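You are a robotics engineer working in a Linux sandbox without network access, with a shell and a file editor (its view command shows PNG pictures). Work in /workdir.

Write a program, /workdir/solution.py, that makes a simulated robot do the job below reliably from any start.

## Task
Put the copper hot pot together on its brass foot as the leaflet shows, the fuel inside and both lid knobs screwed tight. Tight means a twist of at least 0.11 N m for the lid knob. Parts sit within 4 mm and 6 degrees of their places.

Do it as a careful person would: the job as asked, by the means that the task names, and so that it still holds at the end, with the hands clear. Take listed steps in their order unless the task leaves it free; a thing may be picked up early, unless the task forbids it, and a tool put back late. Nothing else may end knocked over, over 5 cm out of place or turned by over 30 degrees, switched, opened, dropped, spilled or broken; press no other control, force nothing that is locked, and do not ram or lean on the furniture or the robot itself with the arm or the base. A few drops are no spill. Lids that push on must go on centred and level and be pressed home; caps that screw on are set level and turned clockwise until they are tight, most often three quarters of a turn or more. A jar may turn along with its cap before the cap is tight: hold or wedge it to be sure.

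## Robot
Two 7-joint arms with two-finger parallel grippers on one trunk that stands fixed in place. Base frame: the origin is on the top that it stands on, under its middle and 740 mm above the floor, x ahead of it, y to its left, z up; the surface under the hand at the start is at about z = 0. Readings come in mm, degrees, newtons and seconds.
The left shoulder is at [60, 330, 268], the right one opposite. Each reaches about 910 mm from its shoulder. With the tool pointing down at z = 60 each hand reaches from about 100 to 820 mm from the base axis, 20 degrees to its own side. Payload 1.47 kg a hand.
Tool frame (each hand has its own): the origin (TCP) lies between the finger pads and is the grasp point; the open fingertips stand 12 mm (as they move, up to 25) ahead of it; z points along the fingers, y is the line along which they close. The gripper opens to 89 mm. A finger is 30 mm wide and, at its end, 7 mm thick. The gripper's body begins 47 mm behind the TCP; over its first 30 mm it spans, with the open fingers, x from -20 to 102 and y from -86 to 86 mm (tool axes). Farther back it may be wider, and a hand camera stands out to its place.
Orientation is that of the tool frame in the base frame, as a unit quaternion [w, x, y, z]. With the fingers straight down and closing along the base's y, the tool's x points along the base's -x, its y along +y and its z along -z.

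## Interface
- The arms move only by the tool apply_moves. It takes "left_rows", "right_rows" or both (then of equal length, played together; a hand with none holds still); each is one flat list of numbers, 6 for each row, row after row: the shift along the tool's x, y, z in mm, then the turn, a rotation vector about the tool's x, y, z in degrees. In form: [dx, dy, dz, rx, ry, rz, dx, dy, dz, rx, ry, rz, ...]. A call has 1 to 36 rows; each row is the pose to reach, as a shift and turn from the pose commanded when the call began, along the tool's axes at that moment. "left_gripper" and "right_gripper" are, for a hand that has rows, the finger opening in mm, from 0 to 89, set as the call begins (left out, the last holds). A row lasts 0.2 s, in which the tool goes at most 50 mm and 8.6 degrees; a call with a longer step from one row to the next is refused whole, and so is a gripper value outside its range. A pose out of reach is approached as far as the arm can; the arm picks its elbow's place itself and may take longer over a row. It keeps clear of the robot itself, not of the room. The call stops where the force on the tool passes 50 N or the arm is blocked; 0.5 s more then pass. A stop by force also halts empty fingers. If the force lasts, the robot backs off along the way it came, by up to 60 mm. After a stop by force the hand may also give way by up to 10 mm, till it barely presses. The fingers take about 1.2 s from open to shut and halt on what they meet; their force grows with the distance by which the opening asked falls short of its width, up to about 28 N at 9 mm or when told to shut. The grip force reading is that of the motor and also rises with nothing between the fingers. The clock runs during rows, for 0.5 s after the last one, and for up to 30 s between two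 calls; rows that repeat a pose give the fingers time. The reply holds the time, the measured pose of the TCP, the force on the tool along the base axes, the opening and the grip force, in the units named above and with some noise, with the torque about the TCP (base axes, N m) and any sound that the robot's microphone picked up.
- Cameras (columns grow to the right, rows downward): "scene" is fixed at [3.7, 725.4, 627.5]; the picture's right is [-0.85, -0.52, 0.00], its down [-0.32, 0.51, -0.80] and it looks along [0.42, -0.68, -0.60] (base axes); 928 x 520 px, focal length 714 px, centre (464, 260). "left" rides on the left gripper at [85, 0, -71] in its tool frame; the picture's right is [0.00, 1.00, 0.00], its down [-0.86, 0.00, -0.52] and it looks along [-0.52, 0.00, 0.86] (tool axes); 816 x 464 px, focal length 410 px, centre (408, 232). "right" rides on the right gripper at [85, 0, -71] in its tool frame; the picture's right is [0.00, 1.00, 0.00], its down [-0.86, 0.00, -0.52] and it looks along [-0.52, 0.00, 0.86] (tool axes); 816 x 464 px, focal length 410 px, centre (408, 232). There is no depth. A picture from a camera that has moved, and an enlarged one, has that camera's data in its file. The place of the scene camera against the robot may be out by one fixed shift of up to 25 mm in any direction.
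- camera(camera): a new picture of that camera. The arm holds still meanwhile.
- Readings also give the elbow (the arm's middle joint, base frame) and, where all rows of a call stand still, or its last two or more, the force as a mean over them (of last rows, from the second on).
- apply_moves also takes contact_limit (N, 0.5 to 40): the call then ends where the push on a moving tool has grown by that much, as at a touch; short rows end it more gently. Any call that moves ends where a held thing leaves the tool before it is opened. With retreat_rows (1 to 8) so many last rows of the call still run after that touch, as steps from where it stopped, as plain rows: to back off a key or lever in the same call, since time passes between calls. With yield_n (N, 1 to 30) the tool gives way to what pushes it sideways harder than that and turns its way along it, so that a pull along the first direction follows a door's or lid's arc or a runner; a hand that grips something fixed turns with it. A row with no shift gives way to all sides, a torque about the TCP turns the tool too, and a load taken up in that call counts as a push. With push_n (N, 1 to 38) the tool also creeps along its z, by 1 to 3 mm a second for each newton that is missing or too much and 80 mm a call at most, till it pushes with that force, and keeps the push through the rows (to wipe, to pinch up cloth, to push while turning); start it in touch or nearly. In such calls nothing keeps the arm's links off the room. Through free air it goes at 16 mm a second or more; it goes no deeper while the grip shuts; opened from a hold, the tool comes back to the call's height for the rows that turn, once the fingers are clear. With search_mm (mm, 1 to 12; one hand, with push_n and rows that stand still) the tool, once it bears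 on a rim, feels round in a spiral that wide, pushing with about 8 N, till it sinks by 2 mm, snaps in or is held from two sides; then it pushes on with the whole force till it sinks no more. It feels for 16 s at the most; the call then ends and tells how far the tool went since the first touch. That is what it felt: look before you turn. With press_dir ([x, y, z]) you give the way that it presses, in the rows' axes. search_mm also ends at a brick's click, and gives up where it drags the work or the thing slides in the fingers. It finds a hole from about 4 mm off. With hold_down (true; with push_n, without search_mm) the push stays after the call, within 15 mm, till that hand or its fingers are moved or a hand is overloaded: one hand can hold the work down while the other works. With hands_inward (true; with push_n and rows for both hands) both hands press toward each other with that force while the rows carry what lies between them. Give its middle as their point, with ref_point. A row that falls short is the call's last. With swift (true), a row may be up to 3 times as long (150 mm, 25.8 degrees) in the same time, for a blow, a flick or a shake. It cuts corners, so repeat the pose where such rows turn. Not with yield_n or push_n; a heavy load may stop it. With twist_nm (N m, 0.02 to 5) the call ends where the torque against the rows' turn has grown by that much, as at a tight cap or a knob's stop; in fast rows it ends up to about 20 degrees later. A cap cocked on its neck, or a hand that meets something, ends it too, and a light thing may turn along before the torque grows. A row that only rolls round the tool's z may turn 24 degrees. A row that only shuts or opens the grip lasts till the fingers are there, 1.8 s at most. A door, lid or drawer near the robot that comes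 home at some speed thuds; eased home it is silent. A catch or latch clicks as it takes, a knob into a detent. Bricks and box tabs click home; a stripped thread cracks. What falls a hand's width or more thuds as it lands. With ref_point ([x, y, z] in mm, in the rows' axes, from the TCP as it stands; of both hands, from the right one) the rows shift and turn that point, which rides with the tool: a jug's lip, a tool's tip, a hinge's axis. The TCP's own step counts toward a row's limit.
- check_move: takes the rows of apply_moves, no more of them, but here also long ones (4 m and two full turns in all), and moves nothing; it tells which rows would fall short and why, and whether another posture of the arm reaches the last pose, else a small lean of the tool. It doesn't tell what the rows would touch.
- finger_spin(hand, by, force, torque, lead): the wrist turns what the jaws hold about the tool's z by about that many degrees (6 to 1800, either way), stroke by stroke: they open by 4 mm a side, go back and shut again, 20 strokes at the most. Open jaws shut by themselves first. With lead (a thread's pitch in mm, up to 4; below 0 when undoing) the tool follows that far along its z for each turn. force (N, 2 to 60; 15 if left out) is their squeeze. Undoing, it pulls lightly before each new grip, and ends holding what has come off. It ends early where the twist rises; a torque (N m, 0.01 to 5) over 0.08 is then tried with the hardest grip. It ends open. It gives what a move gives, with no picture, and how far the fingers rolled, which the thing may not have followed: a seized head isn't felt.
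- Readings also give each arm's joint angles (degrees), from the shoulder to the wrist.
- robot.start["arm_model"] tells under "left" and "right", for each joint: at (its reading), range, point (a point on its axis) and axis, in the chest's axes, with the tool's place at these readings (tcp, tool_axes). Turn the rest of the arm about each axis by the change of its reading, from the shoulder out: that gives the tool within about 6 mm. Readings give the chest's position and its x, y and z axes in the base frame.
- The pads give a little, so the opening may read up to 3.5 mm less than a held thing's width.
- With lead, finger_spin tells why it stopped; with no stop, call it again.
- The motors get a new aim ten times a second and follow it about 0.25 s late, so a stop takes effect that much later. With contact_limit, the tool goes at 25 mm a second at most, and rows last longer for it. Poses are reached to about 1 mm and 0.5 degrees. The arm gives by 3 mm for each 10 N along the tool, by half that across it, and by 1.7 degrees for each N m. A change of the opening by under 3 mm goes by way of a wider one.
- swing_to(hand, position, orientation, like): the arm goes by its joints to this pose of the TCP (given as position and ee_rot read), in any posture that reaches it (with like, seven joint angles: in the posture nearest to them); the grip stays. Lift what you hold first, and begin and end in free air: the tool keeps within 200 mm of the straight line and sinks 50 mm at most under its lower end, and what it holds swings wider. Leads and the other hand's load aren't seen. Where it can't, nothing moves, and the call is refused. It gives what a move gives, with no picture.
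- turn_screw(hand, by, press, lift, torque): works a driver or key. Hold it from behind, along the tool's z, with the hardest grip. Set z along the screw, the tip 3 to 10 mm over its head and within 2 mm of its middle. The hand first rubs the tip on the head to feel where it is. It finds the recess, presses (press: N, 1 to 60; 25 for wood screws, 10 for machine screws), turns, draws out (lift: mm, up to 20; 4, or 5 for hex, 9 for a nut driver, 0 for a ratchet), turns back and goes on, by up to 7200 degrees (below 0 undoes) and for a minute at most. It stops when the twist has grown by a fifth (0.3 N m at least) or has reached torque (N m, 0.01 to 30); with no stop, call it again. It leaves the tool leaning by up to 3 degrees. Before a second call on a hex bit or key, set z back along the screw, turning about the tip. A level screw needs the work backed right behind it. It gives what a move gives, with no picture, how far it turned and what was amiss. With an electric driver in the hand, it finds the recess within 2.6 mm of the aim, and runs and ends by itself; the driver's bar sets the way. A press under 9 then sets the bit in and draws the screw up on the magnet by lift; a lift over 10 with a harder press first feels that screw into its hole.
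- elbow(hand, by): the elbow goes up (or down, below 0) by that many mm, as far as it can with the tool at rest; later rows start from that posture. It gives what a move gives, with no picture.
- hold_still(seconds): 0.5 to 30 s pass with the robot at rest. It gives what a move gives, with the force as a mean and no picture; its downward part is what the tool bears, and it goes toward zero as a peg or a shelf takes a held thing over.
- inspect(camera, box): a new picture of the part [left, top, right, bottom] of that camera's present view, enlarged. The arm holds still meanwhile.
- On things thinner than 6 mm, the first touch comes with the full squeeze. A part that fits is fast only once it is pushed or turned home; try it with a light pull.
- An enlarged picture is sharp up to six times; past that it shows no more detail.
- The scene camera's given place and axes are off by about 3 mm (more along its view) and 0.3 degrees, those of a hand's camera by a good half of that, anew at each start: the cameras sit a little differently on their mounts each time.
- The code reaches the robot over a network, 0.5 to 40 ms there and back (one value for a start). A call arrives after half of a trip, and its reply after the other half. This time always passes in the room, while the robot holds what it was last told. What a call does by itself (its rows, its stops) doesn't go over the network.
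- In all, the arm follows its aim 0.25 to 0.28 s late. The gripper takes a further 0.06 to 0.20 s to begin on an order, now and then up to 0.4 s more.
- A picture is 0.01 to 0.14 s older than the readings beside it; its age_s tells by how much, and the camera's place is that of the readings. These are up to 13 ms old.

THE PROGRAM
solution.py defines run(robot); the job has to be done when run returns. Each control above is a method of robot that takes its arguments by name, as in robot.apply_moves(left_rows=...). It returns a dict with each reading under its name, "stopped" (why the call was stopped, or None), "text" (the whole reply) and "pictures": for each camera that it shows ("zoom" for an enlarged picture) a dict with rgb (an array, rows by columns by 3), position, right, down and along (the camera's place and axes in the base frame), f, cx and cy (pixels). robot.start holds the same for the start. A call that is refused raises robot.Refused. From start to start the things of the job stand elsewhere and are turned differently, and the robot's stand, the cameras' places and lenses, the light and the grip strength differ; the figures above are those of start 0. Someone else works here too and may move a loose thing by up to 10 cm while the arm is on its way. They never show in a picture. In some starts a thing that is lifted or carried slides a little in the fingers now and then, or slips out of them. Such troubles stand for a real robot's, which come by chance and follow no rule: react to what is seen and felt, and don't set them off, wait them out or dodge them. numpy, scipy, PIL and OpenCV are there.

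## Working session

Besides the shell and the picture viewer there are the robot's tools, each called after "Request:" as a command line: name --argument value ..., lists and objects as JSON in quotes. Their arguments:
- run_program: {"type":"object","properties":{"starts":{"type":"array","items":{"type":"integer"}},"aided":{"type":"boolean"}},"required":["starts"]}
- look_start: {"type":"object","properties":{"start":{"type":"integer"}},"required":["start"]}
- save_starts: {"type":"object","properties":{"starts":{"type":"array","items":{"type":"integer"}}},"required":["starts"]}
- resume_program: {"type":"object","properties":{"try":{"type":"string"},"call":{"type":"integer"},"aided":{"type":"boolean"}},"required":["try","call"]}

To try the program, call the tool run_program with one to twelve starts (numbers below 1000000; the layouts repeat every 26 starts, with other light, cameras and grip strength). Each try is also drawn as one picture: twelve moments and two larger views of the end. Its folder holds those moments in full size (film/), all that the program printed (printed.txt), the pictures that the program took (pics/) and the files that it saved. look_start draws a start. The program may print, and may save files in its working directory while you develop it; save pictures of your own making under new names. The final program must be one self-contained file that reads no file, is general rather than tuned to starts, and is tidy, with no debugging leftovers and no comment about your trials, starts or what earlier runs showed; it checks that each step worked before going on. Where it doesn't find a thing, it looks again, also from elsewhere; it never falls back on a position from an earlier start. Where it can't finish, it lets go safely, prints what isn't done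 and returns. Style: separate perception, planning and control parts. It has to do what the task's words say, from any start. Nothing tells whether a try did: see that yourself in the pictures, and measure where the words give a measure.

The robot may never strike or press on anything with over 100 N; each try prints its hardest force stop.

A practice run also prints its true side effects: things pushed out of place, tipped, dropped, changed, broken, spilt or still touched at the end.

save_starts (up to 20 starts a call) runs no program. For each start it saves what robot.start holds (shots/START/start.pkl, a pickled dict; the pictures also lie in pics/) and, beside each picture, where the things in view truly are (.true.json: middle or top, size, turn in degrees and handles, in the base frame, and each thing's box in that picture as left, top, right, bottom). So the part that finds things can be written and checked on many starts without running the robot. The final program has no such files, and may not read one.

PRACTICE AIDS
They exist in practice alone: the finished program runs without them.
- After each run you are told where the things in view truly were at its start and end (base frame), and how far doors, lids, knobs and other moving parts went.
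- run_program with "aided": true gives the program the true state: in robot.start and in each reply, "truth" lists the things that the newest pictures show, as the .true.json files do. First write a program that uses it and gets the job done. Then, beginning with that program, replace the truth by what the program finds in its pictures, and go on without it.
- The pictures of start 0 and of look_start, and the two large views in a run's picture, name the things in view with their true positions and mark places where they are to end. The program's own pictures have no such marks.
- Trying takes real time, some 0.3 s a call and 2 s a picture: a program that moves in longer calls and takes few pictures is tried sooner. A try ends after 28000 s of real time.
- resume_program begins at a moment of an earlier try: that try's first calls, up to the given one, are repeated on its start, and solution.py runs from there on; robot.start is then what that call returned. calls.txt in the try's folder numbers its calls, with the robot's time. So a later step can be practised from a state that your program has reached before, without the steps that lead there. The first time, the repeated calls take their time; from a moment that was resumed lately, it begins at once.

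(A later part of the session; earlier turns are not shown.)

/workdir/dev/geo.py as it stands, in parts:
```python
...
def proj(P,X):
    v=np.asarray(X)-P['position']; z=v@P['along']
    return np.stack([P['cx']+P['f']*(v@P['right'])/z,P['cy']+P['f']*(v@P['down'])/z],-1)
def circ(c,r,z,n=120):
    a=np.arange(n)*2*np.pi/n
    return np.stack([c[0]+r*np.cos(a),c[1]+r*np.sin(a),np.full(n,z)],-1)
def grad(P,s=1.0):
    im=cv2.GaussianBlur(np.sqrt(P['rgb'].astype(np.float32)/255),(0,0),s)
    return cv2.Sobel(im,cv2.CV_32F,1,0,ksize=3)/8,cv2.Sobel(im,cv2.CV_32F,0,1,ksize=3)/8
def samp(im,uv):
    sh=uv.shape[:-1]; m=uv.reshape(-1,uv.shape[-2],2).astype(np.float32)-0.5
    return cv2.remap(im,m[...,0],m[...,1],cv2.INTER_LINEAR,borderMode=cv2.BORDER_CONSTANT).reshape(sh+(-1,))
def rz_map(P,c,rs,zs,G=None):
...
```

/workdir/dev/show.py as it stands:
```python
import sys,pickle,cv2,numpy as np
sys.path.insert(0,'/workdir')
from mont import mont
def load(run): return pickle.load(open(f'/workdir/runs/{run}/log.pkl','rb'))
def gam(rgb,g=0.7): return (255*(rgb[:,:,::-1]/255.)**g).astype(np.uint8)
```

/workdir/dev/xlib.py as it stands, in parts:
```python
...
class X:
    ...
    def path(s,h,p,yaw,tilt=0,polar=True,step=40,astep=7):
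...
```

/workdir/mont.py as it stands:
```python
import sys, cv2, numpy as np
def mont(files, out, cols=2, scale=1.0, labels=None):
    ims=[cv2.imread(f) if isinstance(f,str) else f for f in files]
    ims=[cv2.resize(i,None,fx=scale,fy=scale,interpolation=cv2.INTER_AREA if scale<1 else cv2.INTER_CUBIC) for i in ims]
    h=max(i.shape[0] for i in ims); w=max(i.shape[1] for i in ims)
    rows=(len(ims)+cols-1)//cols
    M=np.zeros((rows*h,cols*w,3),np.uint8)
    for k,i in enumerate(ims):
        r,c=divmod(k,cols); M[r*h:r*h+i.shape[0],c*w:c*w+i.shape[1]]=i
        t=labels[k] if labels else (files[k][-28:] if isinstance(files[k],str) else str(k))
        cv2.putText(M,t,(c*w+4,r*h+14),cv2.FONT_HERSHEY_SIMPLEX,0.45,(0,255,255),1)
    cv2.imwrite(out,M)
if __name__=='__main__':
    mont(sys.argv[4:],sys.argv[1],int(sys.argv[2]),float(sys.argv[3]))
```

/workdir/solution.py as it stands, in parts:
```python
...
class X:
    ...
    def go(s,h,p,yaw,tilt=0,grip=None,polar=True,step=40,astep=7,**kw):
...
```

View /workdir/v/a.png

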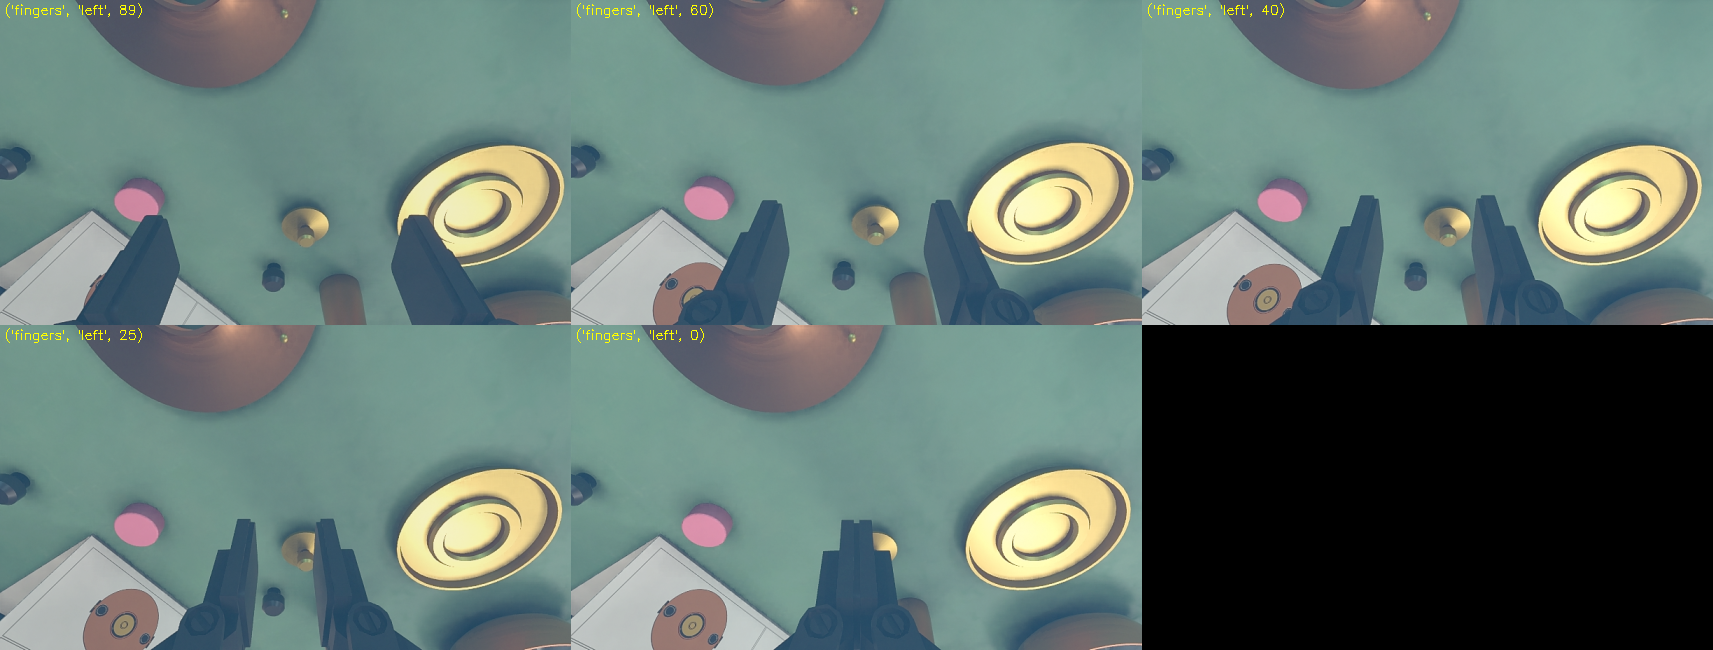

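```bash
cd /workdir; cat >> dev/geo.py <<'E'
from scipy.spatial.transform import Rotation as Rot
np.set_printoptions(precision=2,suppress=True,linewidth=160)
def cor(P,m):
    A=np.array([P['right'],P['down'],P['along']]).T; Q=dict(P); Q['position']=P['position']+A@m[:3]
    A=A@Rot.from_rotvec(m[3:6],degrees=True).as_matrix(); Q['right'],Q['down'],Q['along']=A.T
    if len(m)>6: Q['f']=P['f']*(1+m[6]/100)
    return Q
def edges(P,G,X,w):
    uv=proj(P,X); t=np.roll(uv,-1,0)-np.roll(uv,1,0); t/=np.linalg.norm(t,axis=-1,keepdims=True); n=np.stack([t[:,1],-t[:,0]],-1)
    s=np.arange(-w,w+.01,0.25); q=uv[:,None]+s[:,None]*n[:,None]
    g=np.linalg.norm(samp(G[0],q)*n[:,None,:1]+samp(G[1],q)*n[:,None,1:],axis=-1)
    k=g.argmax(1); ok=(k>0)&(k<len(s)-1)&(g.max(1)>0.004)
    return uv+s[k][:,None]*n,n,ok
E
cat > dev/g3.py <<'E'
import sys; sys.path.insert(0,'dev')
from show import *; from geo import *
from scipy.optimize import least_squares
L=load('006_start4')
for h in ('left','right'):
    S=[l['pic'] for l in L if l['tag']==('foot',h,'zoom')]
    D=[]
    for P in S:
        G=grad(P); best=(0,)
        for dx in np.arange(-4,4.1,0.5):
            for dy in np.arange(-4,4.1,0.5):
                M=rz_map(P,(222+dx,51+dy),np.array([70.25,73.25,71,74,69.5,72.5]),np.array([14.]),G)[0].reshape(3,2).sum(1)
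                if M.max()>best[0]: best=(M.max(),(222+dx,51+dy),[0,.75,-.75][M.argmax()])
        c=np.array(best[1]); r=np.array([70.25,73.25])+best[2]
        for it in range(3):
            E=[edges(P,G,circ(c,r[j],14),2) for j in range(2)]
            f=lambda p:np.concatenate([(((proj(P,circ(p[:2],p[2+j],14))-e)*n).sum(1))[ok] for j,(e,n,ok) in enumerate(E)])
            s=least_squares(f,np.r_[c,r],loss='soft_l1',f_scale=0.5); c,r=s.x[:2],s.x[2:]
        print(h,c,r,np.median(abs(s.fun)).round(2))
        D.append((P,E))
    for free in (0,1,2):
        def res(p):
            m=p[:7].copy(); z=14
            if free<2: m[6]=0
            if free>=1: z=p[11]
            o=[np.concatenate([(((proj(cor(P,m),circ(p[7:9],p[9+j],z))-e)*n).sum(1))[ok] for j,(e,n,ok) in enumerate(E)]) for P,E in D]
            res.o=o
            return np.concatenate(o+[p[:7]/[20,20,20,2,2,2,2]])
        s=least_squares(res,np.r_[np.zeros(7),222,51,70,73,14],loss='soft_l1',f_scale=0.5)
        print(s.x, np.array([np.median(abs(o)) for o in res.o]))
E
time python3 dev/g3.py
```

```text
left [224.68  50.99] [70.19 73.24] 0.25
left [224.68  50.69] [70.21 73.24] 0.24
left [224.14  53.68] [70.21 73.3 ] 0.24
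left [223.85  53.44] [69.87 72.94] 0.24
left [220.81  54.63] [70.24 73.36] 0.25
left [220.48  54.57] [70.16 73.23] 0.24
left [221.03  55.35] [70.24 73.41] 0.24
left [218.89  51.49] [70.39 73.45] 0.25
left [219.14  51.82] [69.89 72.94] 0.24
left [220.73  49.11] [70.3  73.36] 0.25
left [219.75  47.7 ] [70.66 73.75] 0.48
[ -0.17  -1.71  -0.46   0.17   0.12   0.07   0.   221.86  51.77  69.91  72.97  14.  ] [0.3  0.41 0.27 0.28 0.29 0.22 0.2  0.37 0.17 0.38 0.27]
[ -0.16  -1.56  -0.67   0.18   0.11   0.07   0.   221.86  51.78  69.9   72.97  14.24] [0.3  0.43 0.28 0.17 0.28 0.21 0.18 0.37 0.21 0.38 0.24]
[ -0.16  -1.55  -0.87   0.18   0.11   0.07   0.07 221.86  51.78  69.91  72.97  14.24] [0.29 0.44 0.27 0.18 0.28 0.19 0.18 0.38 0.2  0.39 0.24]
right [220.24  49.36] [69.6  72.73] 0.24
right [219.68  49.3 ] [69.67 72.82] 0.25
right [221.37  50.04] [69.69 72.79] 0.24
right [220.82  49.47] [69.74 72.82] 0.25
right [221.5  51. ] [69.73 72.8 ] 0.24
right [221.86  51.16] [69.76 72.81] 0.25
right [222.19  50.61] [69.66 72.75] 0.24
right [220.53  51.88] [69.65 72.66] 0.24
right [220.71  52.04] [69.75 72.81] 0.24
right [219.26  51.37] [69.58 72.61] 0.24
right [218.61  51.9 ] [69.45 72.5 ] 0.25
[  0.22   0.85  -0.22   0.03  -0.26   0.09   0.   220.42  50.71  69.83  72.91  14.  ] [0.48 0.23 0.46 0.46 0.29 0.24 0.27 0.32 0.19 0.25 0.93]
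[  0.25   0.47   0.2   -0.01  -0.26   0.1   -0.   220.41  50.72  69.83  72.92  13.53] [0.46 0.23 0.47 0.2  0.34 0.23 0.29 0.33 0.25 0.23 0.78]
[  0.25   0.49  -0.1   -0.    -0.26   0.1    0.11 220.41  50.72  69.83  72.92  13.51] [0.46 0.21 0.45 0.18 0.32 0.25 0.27 0.32 0.24 0.21 0.78]
real	0m4.498s
user	0m6.042s
sys	0m0.296s
```

```bash
cd /workdir; cat > dev/g4.py <<'E'
import sys; sys.path.insert(0,'dev')
from show import *; from geo import *
from scipy.optimize import minimize
from scipy.ndimage import maximum_filter
L=load('005_start4')
mL=np.array([-0.16,-1.56,-0.67,0.18,0.11,0.07]); mR=np.array([0.25,0.47,0.2,-0.01,-0.26,0.1])
main={'foot':((222,51),73,14,14),'cup':((387,238),24,22,22),'stand':((461,337),44,58,58),'bowl':((226,259),17,75,75),'chimney':((385,103),18,70,70),'lid':((326,-240),27,31,31),'damper':((370,-13),8,30,32),'knob':((435,34),12.5,20,25),'tablet':((488,-118),19.5,18,18)}
CC={}
for n,(c,r,z,H) in main.items():
    S=[cor(l['pic'],mR if n=='lid' else mL) for l in L if l['tag'][0]==n and l['tag'][2]=='zoom' and l['tag'][1]!=40 and not (n=='knob' and l['tag'][1]==30)]
    Gs=[grad(P) for P in S]
    R={'chimney':26,'lid':83,'bowl':83,'damper':25}.get(n,r+3)
    rs=np.arange(2,R,0.125); zs=np.arange(-3,H+4,0.25)
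    best=None
    rr=np.arange(r-1,r+1,0.125); zz=np.arange(z-3,z+3,0.25)
    for dx in np.arange(-2,2.1,0.25):
        for dy in np.arange(-2,2.1,0.25):
            m=rz_map(S[1],(c[0]+dx,c[1]+dy),rr,np.array([z]),Gs[1]).max()
            if best is None or m>best[0]: best=(m,(c[0]+dx,c[1]+dy))
    f=lambda cc:-sum(rz_map(P,cc,rr,zz,G) for P,G in zip(S,Gs)).max()
    cc=minimize(f,best[1],method='Nelder-Mead',options=dict(initial_simplex=np.array(best[1])+np.array([[0,0],[.3,0],[0,.3]]),xatol=0.05,maxfev=40)).x
    M=sum(rz_map(P,cc,rs,zs,G) for P,G in zip(S,Gs))/len(S)
    pk=(maximum_filter(M,9)==M); idx=np.argwhere(pk); idx=sorted(idx,key=lambda i:-M[tuple(i)])[:9]
    print(n,cc-c,[(float(rs[j]),float(zs[i]),round(float(M[i,j]),3)) for i,j in idx]); CC[n]=cc
pickle.dump(CC,open('dev/cc4.pkl','wb'))
E
time python3 dev/g4.py
```

```text
foot [-0.28  0.83] [(73.0, 14.25, 0.193), (70.0, 14.25, 0.179), (30.0, 14.25, 0.174), (27.375, 11.0, 0.165), (39.0, 14.0, 0.162), (41.875, 11.5, 0.149), (67.375, 4.25, 0.148), (67.0, 6.0, 0.148), (27.125, 6.5, 0.139)]
cup [-0.25  1.16] [(24.0, 22.0, 0.167), (26.0, 22.0, 0.146), (26.25, 20.0, 0.106), (25.0, 0.25, 0.098), (24.125, -1.75, 0.095), (26.875, 2.25, 0.093), (25.625, 25.5, 0.087), (23.75, 3.75, 0.082), (23.625, 6.0, 0.082)]
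stand [-0.25  0.7 ] [(43.25, 58.25, 0.184), (45.125, 58.25, 0.177), (42.75, 61.0, 0.118), (44.75, -0.5, 0.114), (45.125, 18.5, 0.088), (43.375, 18.5, 0.085), (44.625, 22.25, 0.084), (2.25, 58.5, 0.083), (46.375, 11.75, 0.08)]
bowl [-0.01  1.13] [(17.25, 75.25, 0.2), (79.875, 56.5, 0.178), (18.75, 75.0, 0.177), (77.5, 56.25, 0.176), (24.375, 62.5, 0.154), (20.25, 73.75, 0.142), (17.125, 60.75, 0.141), (19.5, 59.75, 0.134), (20.75, 70.0, 0.132)]
chimney [-0.2   0.99] [(17.875, 70.25, 0.174), (20.0, 70.25, 0.172), (17.625, 73.5, 0.115), (24.375, 0.5, 0.093), (22.125, -1.75, 0.084), (18.625, 53.0, 0.073), (21.75, 51.5, 0.07), (20.5, 52.0, 0.07), (24.0, 23.25, 0.07)]
lid [ 0.32 -0.07] [(26.375, 30.5, 0.193), (81.0, 8.25, 0.19), (29.5, 30.5, 0.165), (26.625, 15.25, 0.156), (30.125, 24.5, 0.123), (30.5, 20.75, 0.121), (28.25, 1.25, 0.113), (26.0, 22.25, 0.109), (31.5, 12.0, 0.107)]
damper [-0.12  0.58] [(22.875, 11.5, 0.156), (8.0, 30.5, 0.154), (6.0, 32.5, 0.149), (23.0, 8.5, 0.112), (7.875, 20.25, 0.1), (22.625, 15.0, 0.091), (7.875, 33.25, 0.087), (8.0, 25.75, 0.083), (7.75, 35.75, 0.08)]
knob [-0.04  0.8 ] [(12.5, 21.0, 0.175), (9.0, 25.0, 0.097), (12.5, 11.25, 0.086), (13.25, 12.75, 0.079), (13.5, 10.5, 0.073), (12.5, 8.5, 0.07), (13.75, 8.25, 0.066), (12.375, 6.0, 0.064), (14.75, 16.5, 0.062)]
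tablet [-0.06  1.16] [(19.5, 17.5, 0.188), (19.375, 1.25, 0.109), (22.375, 3.25, 0.077), (21.625, 6.5, 0.07), (22.25, 16.25, 0.059), (2.0, 7.5, 0.051), (2.25, 5.5, 0.045), (13.125, -2.75, 0.044), (10.625, 1.0, 0.044)]
real	0m40.685s
user	0m39.967s
sys	0m0.883s
```

```bash
cd /workdir; cat > dev/g5.py <<'E'
import sys; sys.path.insert(0,'dev')
from show import *; from geo import *
L=load('005_start4'); CC=pickle.load(open('dev/cc4.pkl','rb'))
mL=np.array([-0.16,-1.56,-0.67,0.18,0.11,0.07]); mR=np.array([0.25,0.47,0.2,-0.01,-0.26,0.1])
def pic(n,t): return cor([l['pic'] for l in L if l['tag']==(n,t,'zoom')][0],mR if n=='lid' else mL)
def draw(P,c,rims,k=2):
    im=cv2.resize(gam(P['rgb']),None,fx=k,fy=k,interpolation=cv2.INTER_CUBIC)
    for r,z in rims:
        for u in proj(P,circ(c,r,z,60)): cv2.circle(im,tuple(int(v) for v in np.round((u*k-0.5)*16)),14,(0,255,255),-1,cv2.LINE_AA,4)
    return im
def back(P,uv,z):
    d=P['along']+P['right']*(uv[0]-P['cx'])/P['f']+P['down']*(uv[1]-P['cy'])/P['f']
    return P['position']+d*(z-P['position'][2])/d[2]
if __name__=='__main__':
    A=draw(pic('bowl',30),CC['bowl'],[(80,56.3),(24.4,62.5),(20.75,71),(80,30),(70,10),(42,0)])
    B=draw(pic('lid',40),CC['lid'],[(81,8.25),(81,6),(29.5,30.5),(29.5,18)])
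    C=draw(pic('bowl',0),CC['bowl'],[(80,56.3),(24.4,62.5),(20.75,71),(30,15)])
    D=draw(pic('lid',30),CC['lid'],[(81,8.25),(81,6),(29.5,30.5),(29.5,18)])
    mont([A[:,350:1300],B[:,350:1300],C[:,350:1300],D[:,350:1300]],'v/a.png',2,1)
E
python3 dev/g5.py
```

```text
(no output)
```

View /workdir/v/a.png

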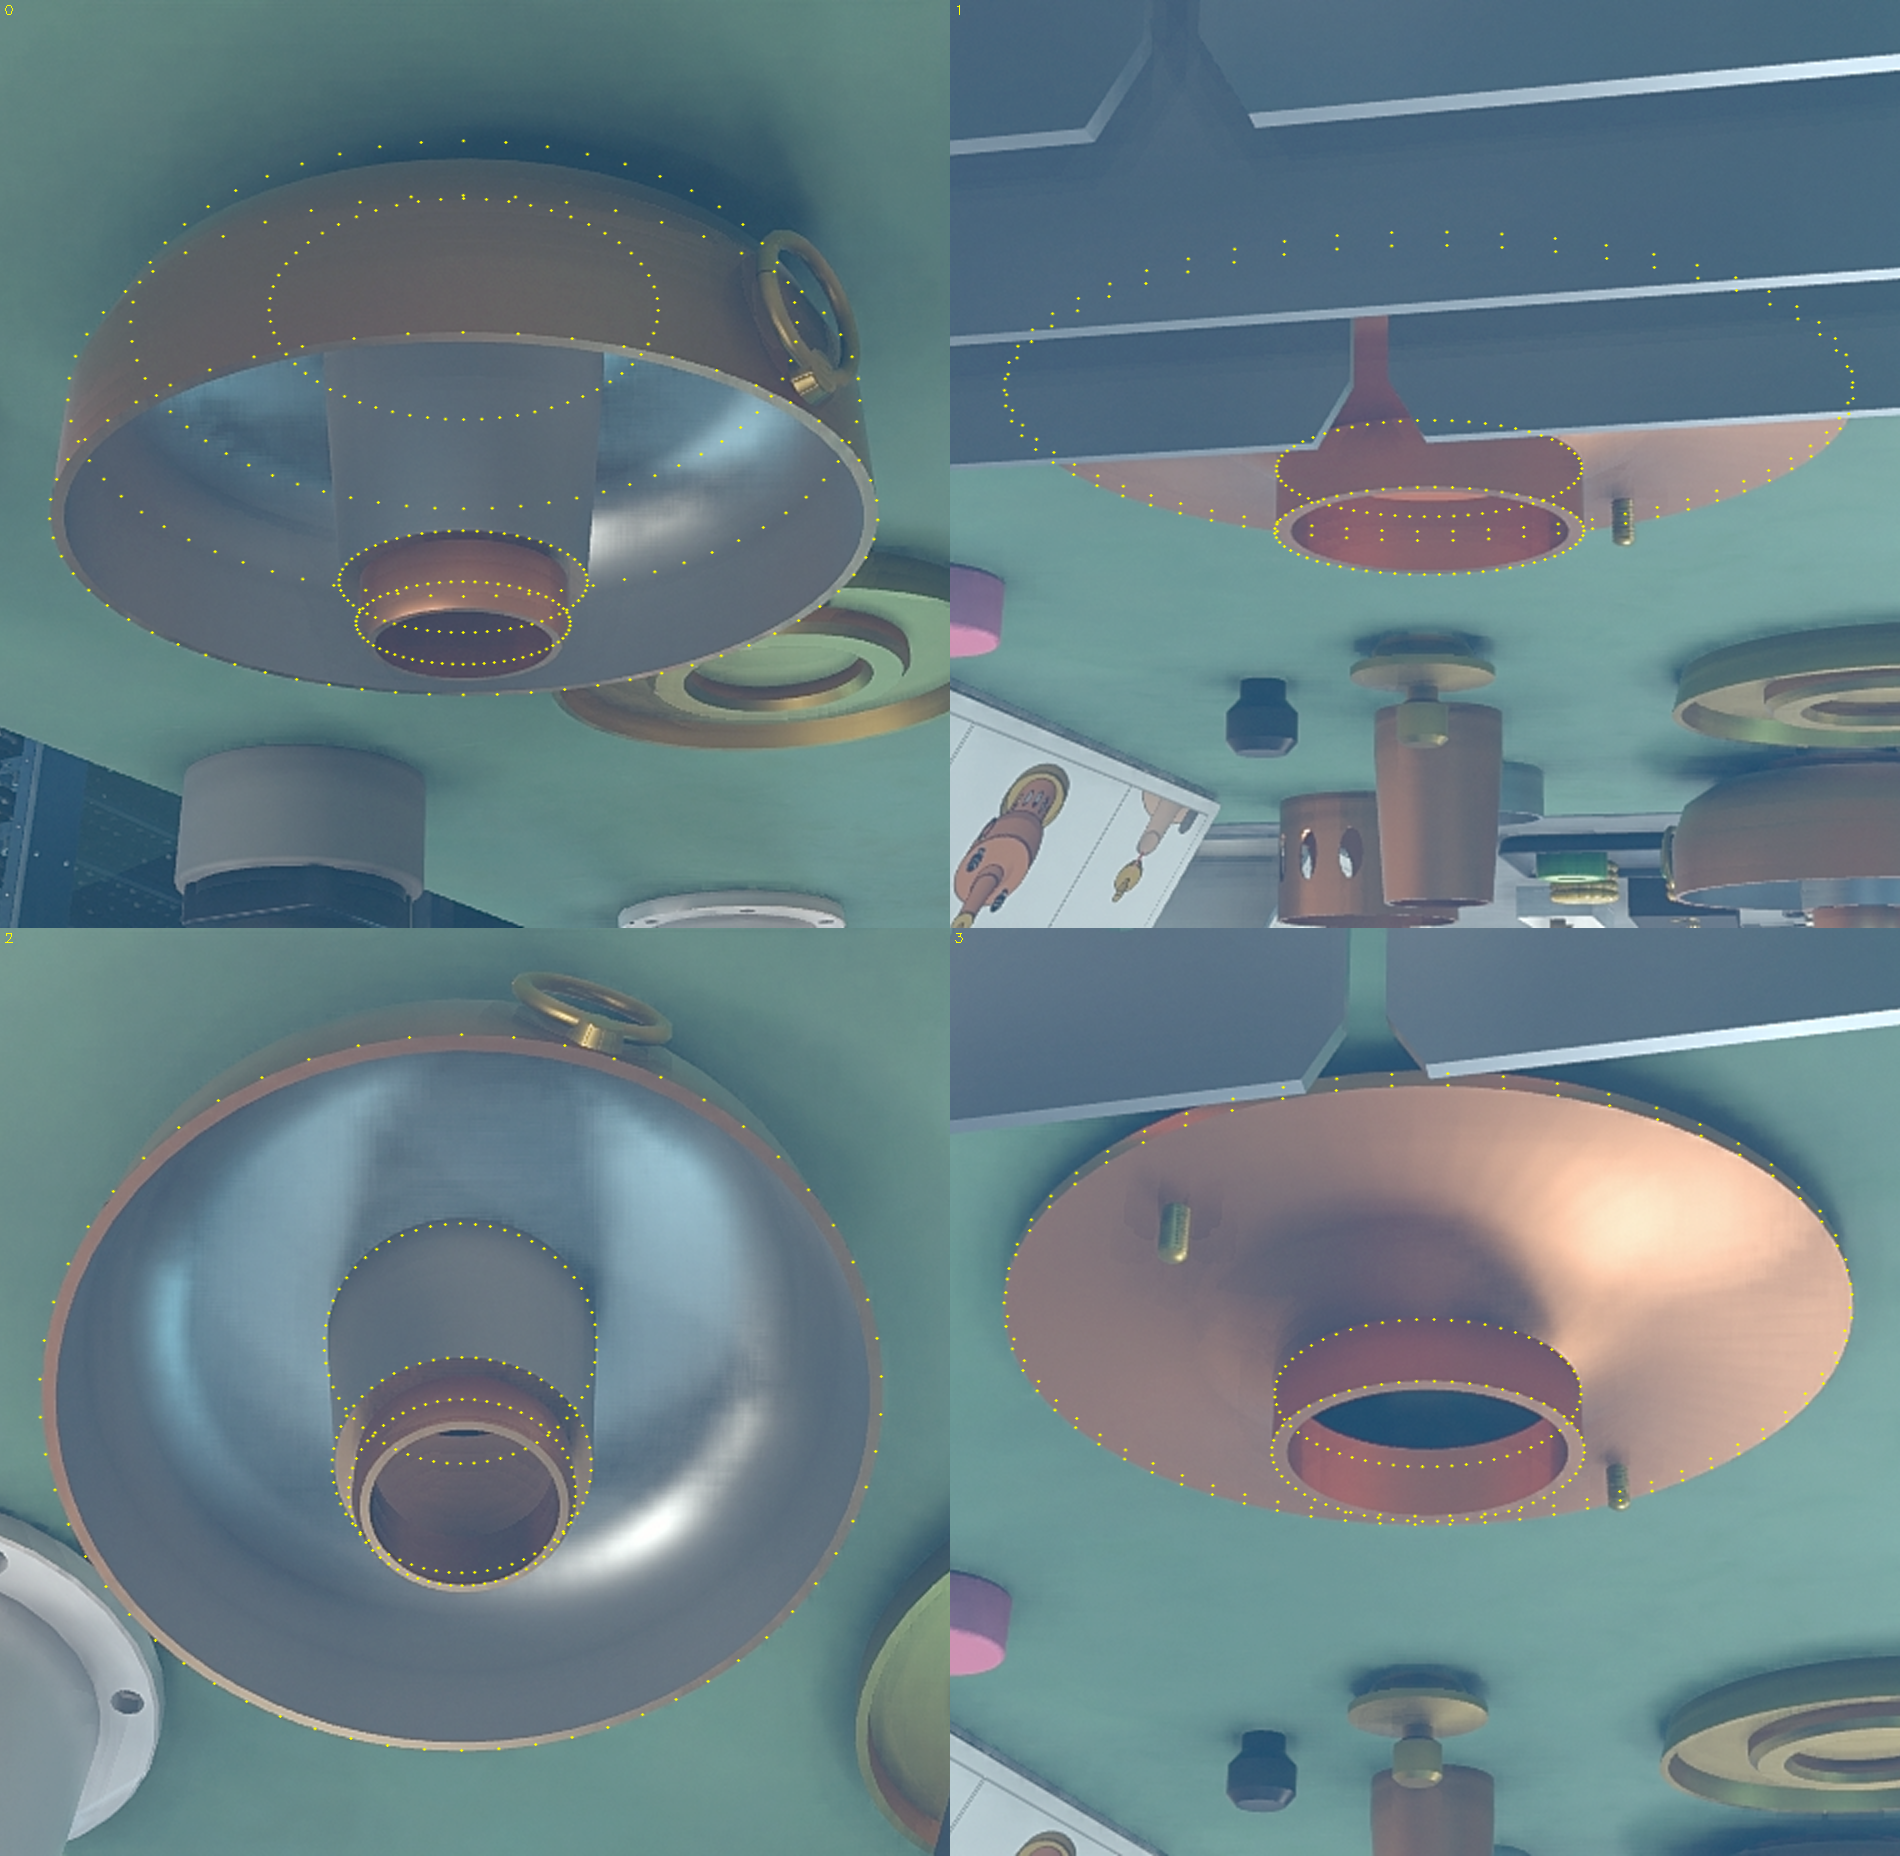

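```bash
cd /workdir; mkdir -p src
cat > src/00_geometry.py <<'E'
"""Assemble the copper hot pot on its brass foot, in the order of its leaflet.

Every part is a solid of revolution. The hand cameras find the parts by their rims, measure
each one again in the fingers, and check it once it is let go. Lengths are in mm, angles in
degrees, forces in N and torques in N m.
"""
from dataclasses import dataclass
from functools import cached_property

import cv2
import numpy as np
from scipy.optimize import least_squares
from scipy.spatial.transform import Rotation


# ======================================================================================
# Geometry
# ======================================================================================

UP = np.array([0.0, 0.0, 1.0])


def wrap(angle, period=360.0):
    return (angle + period / 2) % period - period / 2


def unit(vector):
    return vector / (np.linalg.norm(vector, axis=-1, keepdims=True) + 1e-12)


def heading(angle):
    """Level unit vectors at these azimuths."""
    angle = np.radians(angle)
    return np.stack([np.cos(angle), np.sin(angle), np.zeros_like(angle)], -1)


def azimuth(vector):
    return float(np.degrees(np.arctan2(vector[1], vector[0])))


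def turn(rotation_vector):
    return Rotation.from_rotvec(np.asarray(rotation_vector, float), degrees=True).as_matrix()


def rotation_vector(matrix):
    return Rotation.from_matrix(matrix).as_rotvec(degrees=True)


def turn_between(start, end):
    """The shortest rotation that takes one unit vector to another."""
    axis = np.cross(start, end)
    return turn(unit(axis) * np.degrees(np.arctan2(np.linalg.norm(axis), start @ end)))


def level_distance(a, b):
    return float(np.hypot(a[0] - b[0], a[1] - b[1]))


class Pose:
    """A place p and axes R; calling it takes points from its own frame to the outer one."""

    def __init__(self, p=(0, 0, 0), R=None):
        self.p = np.array(p, float)
        self.R = np.eye(3) if R is None else np.array(R, float)

    def __call__(self, points):
        return np.asarray(points, float) @ self.R.T + self.p

    def __matmul__(self, other):
        return Pose(self(other.p), self.R @ other.R)

    def inverse(self):
        return Pose(-self.R.T @ self.p, self.R.T)

    def shifted(self, shift):
        return Pose(self.p + shift, self.R)

    def turned(self, rotation, pivot):
        return Pose(pivot + rotation @ (self.p - pivot), rotation @ self.R)

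    @property
    def axis(self):
        return self.R[:, 2]

    @property
    def yaw(self):
        return azimuth(self.R[:, 0])

    @property
    def tilt(self):
        return float(np.degrees(np.arccos(np.clip(self.R[2, 2], -1, 1))))


def upright(place, yaw=0.0):
    return Pose(place, turn(UP * yaw))


def tool_down(yaw, lean=0.0):
    """Fingers down, camera on the side of yaw; a positive lean points them away from it."""
    return turn(UP * yaw) @ turn([0, lean, 0]) @ np.diag([1.0, -1.0, -1.0])


E
cat > src/10_parts.py <<'E'
# ======================================================================================
# The parts and the hand
# ======================================================================================

@dataclass(frozen=True)
class Shape:
    """A solid of revolution, with (radius, height) pairs measured from its underside."""
    name: str
    profile: tuple          # closed outline of its section
    rims: tuple             # the circles that show as crisp edges

    @cached_property
    def radius(self):
        return max(r for r, _ in self.profile)

    @cached_property
    def height(self):
        return max(z for _, z in self.profile)


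FOOT = Shape(
    "brass foot",
    ((0, 0), (73, 0), (73, 14), (70, 14), (67.2, 4), (42, 4), (42, 11), (39, 14), (30, 14),
     (27.3, 11), (27.3, 4), (0, 4)),
    ((73, 14), (70, 14), (39, 14), (30, 14), (27.3, 11)))
CUP = Shape(
    "fuel cup",
    ((0, 0), (25, 0), (26, 1), (26, 22), (24, 22), (24, 3), (0, 3)),
    ((26, 22), (24, 22)))
TABLET = Shape(
    "fuel tablet",
    ((0, 0), (19.4, 0), (19.4, 17.4), (0, 17.4)),
    ((19.4, 17.4), (19.4, 0.6)))
STAND = Shape(
    "vented stand",
    ((43.2, 0), (45, 0), (45, 58), (43.2, 58)),
    ((45, 58), (43.2, 58)))
BOWL = Shape(
    "copper bowl",
    ((28, 0), (41, 0), (42, 6), (52, 6), (68, 14), (77, 28), (80, 42), (80, 56.2), (77.5, 56.2),
     (77.5, 42), (74, 28), (66, 17), (50, 12), (30, 14), (24.4, 62.3), (20.6, 62.3),
     (20.6, 71), (18.7, 75), (17.2, 75), (17.2, 60.5)),
    ((80, 56.2), (77.5, 56.2), (24.4, 62.3), (18.7, 75), (17.2, 75)))
CHIMNEY = Shape(
    "copper chimney",
    ((22.4, 0), (24.4, 0), (20, 70), (17.9, 70)),
    ((20, 70), (17.9, 70), (24.4, 0)))
LID = Shape(
    "ring lid",
    ((73, 0), (75, 0), (76, 6), (81, 6), (81, 8.2), (29.5, 18), (29.5, 30.5), (26.4, 30.5),
     (26.4, 15), (73, 6)),
    ((81, 8.2), (29.5, 30.5), (26.4, 30.5), (26.5, 15.2)))
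KNOB = Shape(
    "lid knob",
    ((0, 0), (7.5, 0), (7.5, 7), (12.5, 11), (12.5, 21), (9, 25), (0, 25)),
    ((12.5, 21), (9, 25), (12.5, 11), (7.5, 0)))
DAMPER = Shape(
    "brass damper",
    ((0, 0), (13, 0), (16.5, 4), (16.5, 8), (23, 8), (23, 11), (5, 15), (5, 20), (8, 20),
     (8, 30), (6, 32), (0, 32)),
    ((23, 11), (23, 8), (8, 30), (6, 32), (8, 20)))

CAMERA_PLACE = np.array([85.0, 0.0, -71.0])       # in the tool frame
CAMERA_ALONG = np.array([-0.517, 0.0, 0.856])
MAX_OPENING = 89.0


def fingertip_reach(opening):
    """How far the fingertips stand ahead of the TCP; the linkage carries them on an arc."""
    return float(np.interp(opening, (0, 25, 40, 50, 60, 75, 89), (24.4, 25.1, 24.3, 23, 21.1, 17.2, 12.3)))


def finger_boxes(opening):
    """Low and high corners of boxes that enclose the two fingers, in the tool frame."""
    tip, inner = fingertip_reach(opening), opening / 2
    boxes = []
    for thickness, back, front in ((8, 60, -1), (15, 60, 15), (30, 80, 38)):
        for side in (1, -1):
            near, far = sorted((side * (inner - 0.3), side * (inner + thickness)))
            boxes.append(((-16.5, near, tip - back), (16.5, far, tip - front)))
    return np.array(boxes)


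@dataclass
class Body:
    """A part at a pose."""
    shape: Shape
    pose: Pose


E
cat > src/20_fit.py <<'E'
# ======================================================================================
# Perception: pictures, and fitting rims to them
# ======================================================================================

def sample(image, pixels):
    """Bilinear look-up; zero outside the picture."""
    grid = (pixels.reshape(-1, pixels.shape[-2], 2) - 0.5).astype(np.float32)
    values = cv2.remap(image, grid[..., 0], grid[..., 1], cv2.INTER_LINEAR)
    return values.reshape(pixels.shape[:-1] + image.shape[2:])


def hidden_by_body(points, eye, body):
    """Which sight lines cross the body: each is cut with the cones of its profile."""
    to_body = body.pose.inverse()
    start = to_body(points)
    length = np.linalg.norm(to_body(eye) - start, axis=1, keepdims=True)
    way = (to_body(eye) - start) / length
    r0, z0 = np.array(body.shape.profile, float).T
    r1, z1 = np.roll(r0, -1), np.roll(z0, -1)
    z1 = np.where(z1 == z0, z1 + 0.01, z1)
    slope = (r1 - r0) / (z1 - z0)
    radius, growth = r0 + slope * (start[:, 2:] - z0), slope * way[:, 2:]
    a = (way[:, :2] ** 2).sum(1, keepdims=True) - growth ** 2
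    b = (start[:, :2] * way[:, :2]).sum(1, keepdims=True) - radius * growth
    c = (start[:, :2] ** 2).sum(1, keepdims=True) - radius ** 2
    hidden = np.zeros(len(points), bool)
    with np.errstate(invalid="ignore", divide="ignore"):
        for sign in (1, -1):
            t = (sign * np.sqrt(b * b - a * c) - b) / a
            share = (start[:, 2:] + t * way[:, 2:] - z0) / (z1 - z0)
            hidden |= ((t > 0.8) & (t < length) & (share >= 0) & (share <= 1)).any(1)
    return hidden


def hidden_by_boxes(points, eye, boxes):
    way = (eye - points)[:, None] + 1e-9
    low, high = ((boxes[:, i] - points[:, None]) / way for i in (0, 1))
    enter, leave = np.minimum(low, high).max(2), np.maximum(low, high).min(2)
    return ((enter < leave) & (leave > 0) & (enter < 1)).any(1)


def edge_directions(along_x, along_y, floor):
    """Edges of a colour gradient as doubled-angle vectors, whose length levels off at 1."""
    xx, yy, xy = ((a * b).sum(2) for a, b in ((along_x, along_x), (along_y, along_y), (along_x, along_y)))
    return np.dstack([xx - yy, 2 * xy]) / (xx + yy + floor ** 2)[..., None]


def doubled(normals):
    x, y = normals[..., 0], normals[..., 1]
    return np.stack([x * x - y * y, 2 * x * y], -1)


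class View:
    """A hand camera's picture, with the hand as it stood."""

    def __init__(self, picture, mount, tool, opening):
        self.rgb = picture["rgb"]
        self.focal = picture["f"]
        self.centre = np.array([picture["cx"], picture["cy"]])
        self.size = np.array(self.rgb.shape[1::-1])
        axes = np.array([picture["right"], picture["down"], picture["along"]]).T
        self.nominal = Pose(picture["position"], Rotation.from_matrix(axes).as_matrix())
        self.camera = self.nominal @ mount
        self.tool = tool
        self.opening = opening

    def project(self, points):
        local = (points - self.camera.p) @ self.camera.R
        return self.centre + self.focal * local[..., :2] / np.maximum(local[..., 2:], 1.0)

    def scale(self, point):
        """Pixels to a millimetre at that point."""
        return self.focal / max((point - self.camera.p) @ self.camera.axis, 1.0)

    def sees(self, points, bodies=()):
        pixels = self.project(points)
        seen = ((pixels > 4) & (pixels < self.size - 4)).all(1)
        to_tool = self.tool.inverse()
        seen &= ~hidden_by_boxes(to_tool(points), to_tool(self.camera.p), finger_boxes(self.opening))
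        for body in bodies:
            seen &= ~hidden_by_body(points, self.camera.p, body)
        return seen

    def normals(self, points, tangents):
        along = unit(self.project(points + 0.1 * tangents) - self.project(points))
        return np.stack([along[..., 1], -along[..., 0]], -1)

    @cached_property
    def tones(self):
        return cv2.GaussianBlur(np.sqrt(self.rgb.astype(np.float32) / 255), (0, 0), 1.0)

    @cached_property
    def gradient(self):
        return tuple(cv2.Sobel(self.tones, cv2.CV_32F, i, 1 - i, scale=1 / 8) for i in (1, 0))

    @cached_property
    def edge_floor(self):
        """The gradient that stands clear of this picture's grain."""
        along_x, along_y = (g[::3, ::3] for g in self.gradient)
        return max(0.003, 2.5 * float(np.median(np.sqrt((along_x ** 2 + along_y ** 2).sum(2)))))

    @cached_property
    def directions(self):
        return edge_directions(*self.gradient, self.edge_floor)

    def nearest_edges(self, pixels, normals, reach):
        """The subpixel edge along each normal, and whether there is one."""
        steps = np.arange(-reach - 0.25, reach + 0.26, 0.25)
        line = pixels[:, None] + steps[:, None] * normals[:, None]
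        along_x, along_y = (sample(g, line) for g in self.gradient)
        nx, ny = normals[:, None, :1], normals[:, None, 1:]
        across = np.linalg.norm(along_x * nx + along_y * ny, axis=2)
        askew = np.linalg.norm(along_x * ny - along_y * nx, axis=2)
        peak = np.zeros(across.shape, bool)
        peak[:, 1:-1] = (across[:, 1:-1] >= across[:, :-2]) & (across[:, 1:-1] > across[:, 2:])
        peak &= (across > 0.7 * self.edge_floor) & (askew < 0.5 * across)
        merit = peak * np.sqrt(across) * np.exp(-0.5 * (steps / (0.7 * reach)) ** 2)
        return pixels + steps[merit.argmax(1)][:, None] * normals, peak.any(1)


def rim_points(shape):
    """Points and tangents on the shape's rims, in its own frame."""
    points, tangents = [], []
    for radius, height in shape.rims:
        angles = np.linspace(0, 360, int(np.clip(3 * radius, 48, 120)), endpoint=False)
        points.append(radius * heading(angles) + height * UP)
        tangents.append(heading(angles + 90))
    return np.concatenate(points), np.concatenate(tangents)


def visible_rims(view, shape, pose, others):
    points, tangents = rim_points(shape)
    seen = view.sees(pose(points), [Body(shape, pose), *others])
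    return points[seen], tangents[seen]


@dataclass
class Fit:
    """A fitted pose; support is the share of the rim points in sight that lie on an edge."""
    pose: Pose
    support: float
    points: int


def grid(*ranges):
    return np.stack(np.meshgrid(*ranges, indexing="ij"), -1).reshape(-1, len(ranges))


def span(half, step):
    count = int(round(half / step))
    return np.arange(-count, count + 1) * step


def best_shifts(view, shape, pose, others, shifts, step, count=1):
    """Those of the shifts, a few steps apart, that best lay the rims along the picture's edges."""
    points, tangents = visible_rims(view, shape, pose, others)
    if len(points) < 12:
        return []
    thin = slice(None, None, 1 + len(points) // 160)
    points, tangents = pose(points[thin]), tangents[thin] @ pose.R.T
    blur = max(0.45 * step * view.scale(pose.p), 0.3)
    field = cv2.GaussianBlur(view.directions, (0, 0), blur)
    wanted = doubled(view.normals(points, tangents))
    scores = (sample(field, view.project(points + shifts[:, None])) * wanted).sum(2).mean(1)
    found = []
    for _ in range(count):
        best = scores.argmax()
        found.append((float(scores[best]), pose.shifted(shifts[best])))
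        scores[np.linalg.norm(shifts - shifts[best], axis=1) < 2.5 * step] = -1
    return found


class RimEdges:
    """The picture's edges next to a part's rims; tells how far a pose lies off them."""

    def __init__(self, view, shape, pose, others, reach):
        points, tangents = visible_rims(view, shape, pose, others)
        self.view, self.in_sight = view, len(points)
        self.scale = view.scale(pose(UP * shape.height))
        self.points, self.edges, self.normals = points, np.zeros((0, 2)), np.zeros((0, 2))
        if len(points):
            normals = view.normals(pose(points), tangents @ pose.R.T)
            edges, found = view.nearest_edges(view.project(pose(points)), normals, max(reach * self.scale, 1.5))
            self.points, self.edges, self.normals = points[found], edges[found], normals[found]

    def gaps(self, pose):
        return ((self.view.project(pose(self.points)) - self.edges) * self.normals).sum(1) / self.scale

    def hits(self, pose):
        return int((abs(self.gaps(pose)) < max(0.3, 0.8 / self.scale)).sum())


def refine(view, shape, pose, others, slack, frame=np.eye(3)):
    """Least-squares fit of the rims to the nearest edges.

    slack tells how freely the part may shift along, and turn about, each axis of frame.
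    """
    slack = np.array(slack, float)
    free = slack > 0
    pivot = pose(UP * shape.height)

    def moved(values):
        change = np.zeros(6)
        change[free] = values
        return pose.turned(turn(frame @ change[3:]), pivot).shifted(frame @ change[:3])

    values = np.zeros(free.sum())
    for reach in (0.9, 0.7, 0.5, 0.5):
        edges = RimEdges(view, shape, moved(values), others, reach)
        if len(edges.points) < 12:
            return Fit(pose, 0.0, edges.in_sight)
        values = least_squares(lambda v: np.r_[edges.gaps(moved(v)) / 0.12, v / slack[free]],
                               values, loss="soft_l1", max_nfev=8).x
    return Fit(moved(values), edges.hits(moved(values)) / edges.in_sight, edges.in_sight)


def best_fit(fits, pose):
    return max(fits, key=lambda fit: fit.support, default=Fit(pose, 0.0, 0))


def fit_standing(view, shape, guess, others=(), search=8.0, slack=(5, 5, 1, 0, 0, 0)):
    """Locate an upright part that stands within search of the guess."""
    step = max(search / 16, 0.5)
    fits = []
    for _, rough in best_shifts(view, shape, guess, others, grid(span(search, step), span(search, step), [0]), step, 3):
        near = grid(span(step + 0.5, 0.5), span(step + 0.5, 0.5), span(min(2 * slack[2], 3), 1.0))
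        for _, close in best_shifts(view, shape, rough, others, near, 0.5):
            fits.append(refine(view, shape, close, others, slack))
    return best_fit(fits, guess)


def fit_held(view, shape, guess, others=(), search=3.0, swing=0.0):
    """Locate a part between the fingers, where it can slide along the pads and swing about them."""
    frame = view.tool.R
    pivot = view.tool(UP * (fingertip_reach(view.opening) - 5))
    shifts = grid(span(search, 0.75), span(0.75, 0.75), span(search, 0.75)) @ frame.T
    rough = [found for angle in span(swing, 3.0)
             for found in best_shifts(view, shape, guess.turned(turn(frame[:, 1] * angle), pivot), others, shifts, 0.75, 2)]
    rough.sort(key=lambda found: -found[0])
    return best_fit([refine(view, shape, pose, others, (3, 1, 3, 2, 4, 0), frame) for _, pose in rough[:4]], guess)


def fit_mount(views, shape, poses, others=()):
    """The camera's offset on its mount that makes several views of one standing part agree."""
    edges = [RimEdges(view, shape, pose, others, 0.5) for view, pose in zip(views, poses)]
    middle = np.mean([pose.p for pose in poses], 0)

    def gaps(values):
        for view in views:
            view.camera = view.nominal @ Pose(values[:3], turn(values[3:6]))
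        pose = upright([values[6], values[7], 0])
        return np.concatenate([e.gaps(pose) / 0.3 for e in edges] + [values[:6] / (0.7, 0.7, 0.7, 0.07, 0.07, 0.07)])

    values = least_squares(gaps, np.r_[np.zeros(6), middle[:2]], loss="soft_l1").x
    spread = 0.3 * float(np.median(abs(gaps(values))))
    return Pose(values[:3], turn(values[3:6])), upright([values[6], values[7], 0]), spread


E
cat > dev/t1.py <<'E'
import sys,time; sys.path.insert(0,'dev')
from show import load,gam,mont
for f in ('00_geometry','10_parts','20_fit'): exec(open(f'src/{f}.py').read())
np.set_printoptions(precision=2,suppress=True,linewidth=160)
L=load('006_start4'); M={}
for h in ('left','right'):
    S=[l for l in L if l['tag']==('foot',h,'zoom')]
    V=[View(l['pic'],Pose(),Pose(*l['pose'][h]),89) for l in S]
    t=time.time(); F=[fit_standing(v,FOOT,upright([225,48,0])) for v in V]; print((time.time()-t)/len(V))
    print([round(f.support,2) for f in F])
    for sub in (range(len(V)),[2,4,7],[2,5,7],[0,5,9],[2,3,7,5]):
        m,p,s=fit_mount([V[i] for i in sub],FOOT,[F[i].pose for i in sub]); print(h,m.p,rotation_vector(m.R),p.p,round(s,3), 'at tcp',m([0,36,135])-[0,36,135])
        M.setdefault(h,m)
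L=load('005_start4')
for n,sh,c in (('cup',CUP,(387,238)),('stand',STAND,(461,337)),('bowl',BOWL,(226,259)),('chimney',CHIMNEY,(385,103)),('lid',LID,(327,-240)),('damper',DAMPER,(370,-13)),('knob',KNOB,(435,34)),('tablet',TABLET,(488,-118))):
    h='right' if n=='lid' else 'left'; o=[]
    for l in L:
        if l['tag'][0]==n and l['tag'][2]=='zoom':
            f=fit_standing(View(l['pic'],M[h],Pose(*l['pose'][h]),89),sh,upright([c[0]+3,c[1]-4,0])); o.append(f'{f.pose.p-[*c,0]} {f.support:.2f}')
    print(n,*o)
E
python3 dev/t1.py
```

```text
0.29626685922796075
[0.93, 0.95, 0.99, 0.99, 0.98, 0.97, 0.96, 0.99, 0.99, 0.99, 0.91]
left [-0.2  -1.76 -0.68] [0.16 0.12 0.07] [221.87  51.76   0.  ] 0.112 at tcp [ 0.04 -2.14 -0.58]
left [ 0.35 -3.75 -1.41] [0.3  0.08 0.02] [221.99  51.64   0.  ] 0.289 at tcp [ 0.53 -4.45 -1.22]
left [ 1.27 -7.3  -1.71] [ 0.05 -0.05  1.03] [222.03  51.64   0.  ] 0.275 at tcp [ 0.51 -7.43 -1.68]
left [-2.01 -3.13 -1.51] [ 0.41  0.58 -1.18] [221.83  51.7    0.  ] 0.277 at tcp [ 0.08 -4.12 -1.27]
left [ -3.27 -20.64   0.07] [-2.7   0.92 -2.36] [221.05  51.89   0.  ] 0.586 at tcp [  0.49 -14.39  -1.81]
0.16870661215348678
[0.99, 0.97, 0.99, 0.99, 0.99, 0.98, 0.97, 0.94, 0.99, 0.95, 0.95]
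right [ 0.27  0.77 -0.64] [ 0.01 -0.26  0.09] [220.42  50.71   0.  ] 0.133 at tcp [-0.41  0.76 -0.64]
right [ 0.22  1.61 -1.31] [ 0.1  -0.33 -0.04] [220.67  50.62   0.  ] 0.212 at tcp [-0.52  1.38 -1.25]
right [ 0.56  2.28 -2.36] [ 0.08 -0.57 -0.16] [220.66  50.75   0.  ] 0.287 at tcp [-0.68  2.11 -2.32]
right [ 2.11  1.35 -1.78] [-0.   -0.91  0.62] [220.85  50.43   0.  ] 0.266 at tcp [-0.42  1.34 -1.8 ]
right [ 2.61  3.95 -3.05] [ 0.35 -1.21  0.62] [220.57  50.96   0.  ] 0.349 at tcp [-0.61  3.11 -2.87]
cup [-0.03  1.11 -0.28] 1.00 [-0.52  1.13 -0.08] 1.00 [ 0.07  1.14 -0.47] 1.00
stand [-0.59  0.9   0.76] 0.97 [-0.38  0.97  1.02] 1.00 [-0.7   1.05  0.17] 0.85
bowl [ 0.16  0.78 -0.08] 0.99 [ 0.11  1.33 -0.11] 0.97 [ 0.01  0.95 -0.03] 0.85
chimney [ 0.04  0.85 -0.26] 0.99 [-0.43  1.16  0.55] 0.88 [ 0.34  0.77 -0.27] 0.98
lid [-0.86 -0.53  1.18] 0.98 [-0.72 -0.04  0.94] 0.93 [-0.74 -0.65  0.67] 0.91 [-1.12 -1.58  0.74] 0.58
damper [ 0.13  0.14 -0.38] 1.00 [-0.11  0.44 -0.6 ] 0.97 [ 0.35 -0.06 -0.16] 0.98
knob [ 0.07  0.77 -0.32] 0.89 [-0.12  0.86 -0.79] 0.94 [ 5.51  1.14 -0.01] 0.14
tablet [ 0.09  0.77 -0.52] 1.00 [-0.12  1.31 -0.05] 0.99 [-0.45  3.69  1.25] 0.95
```

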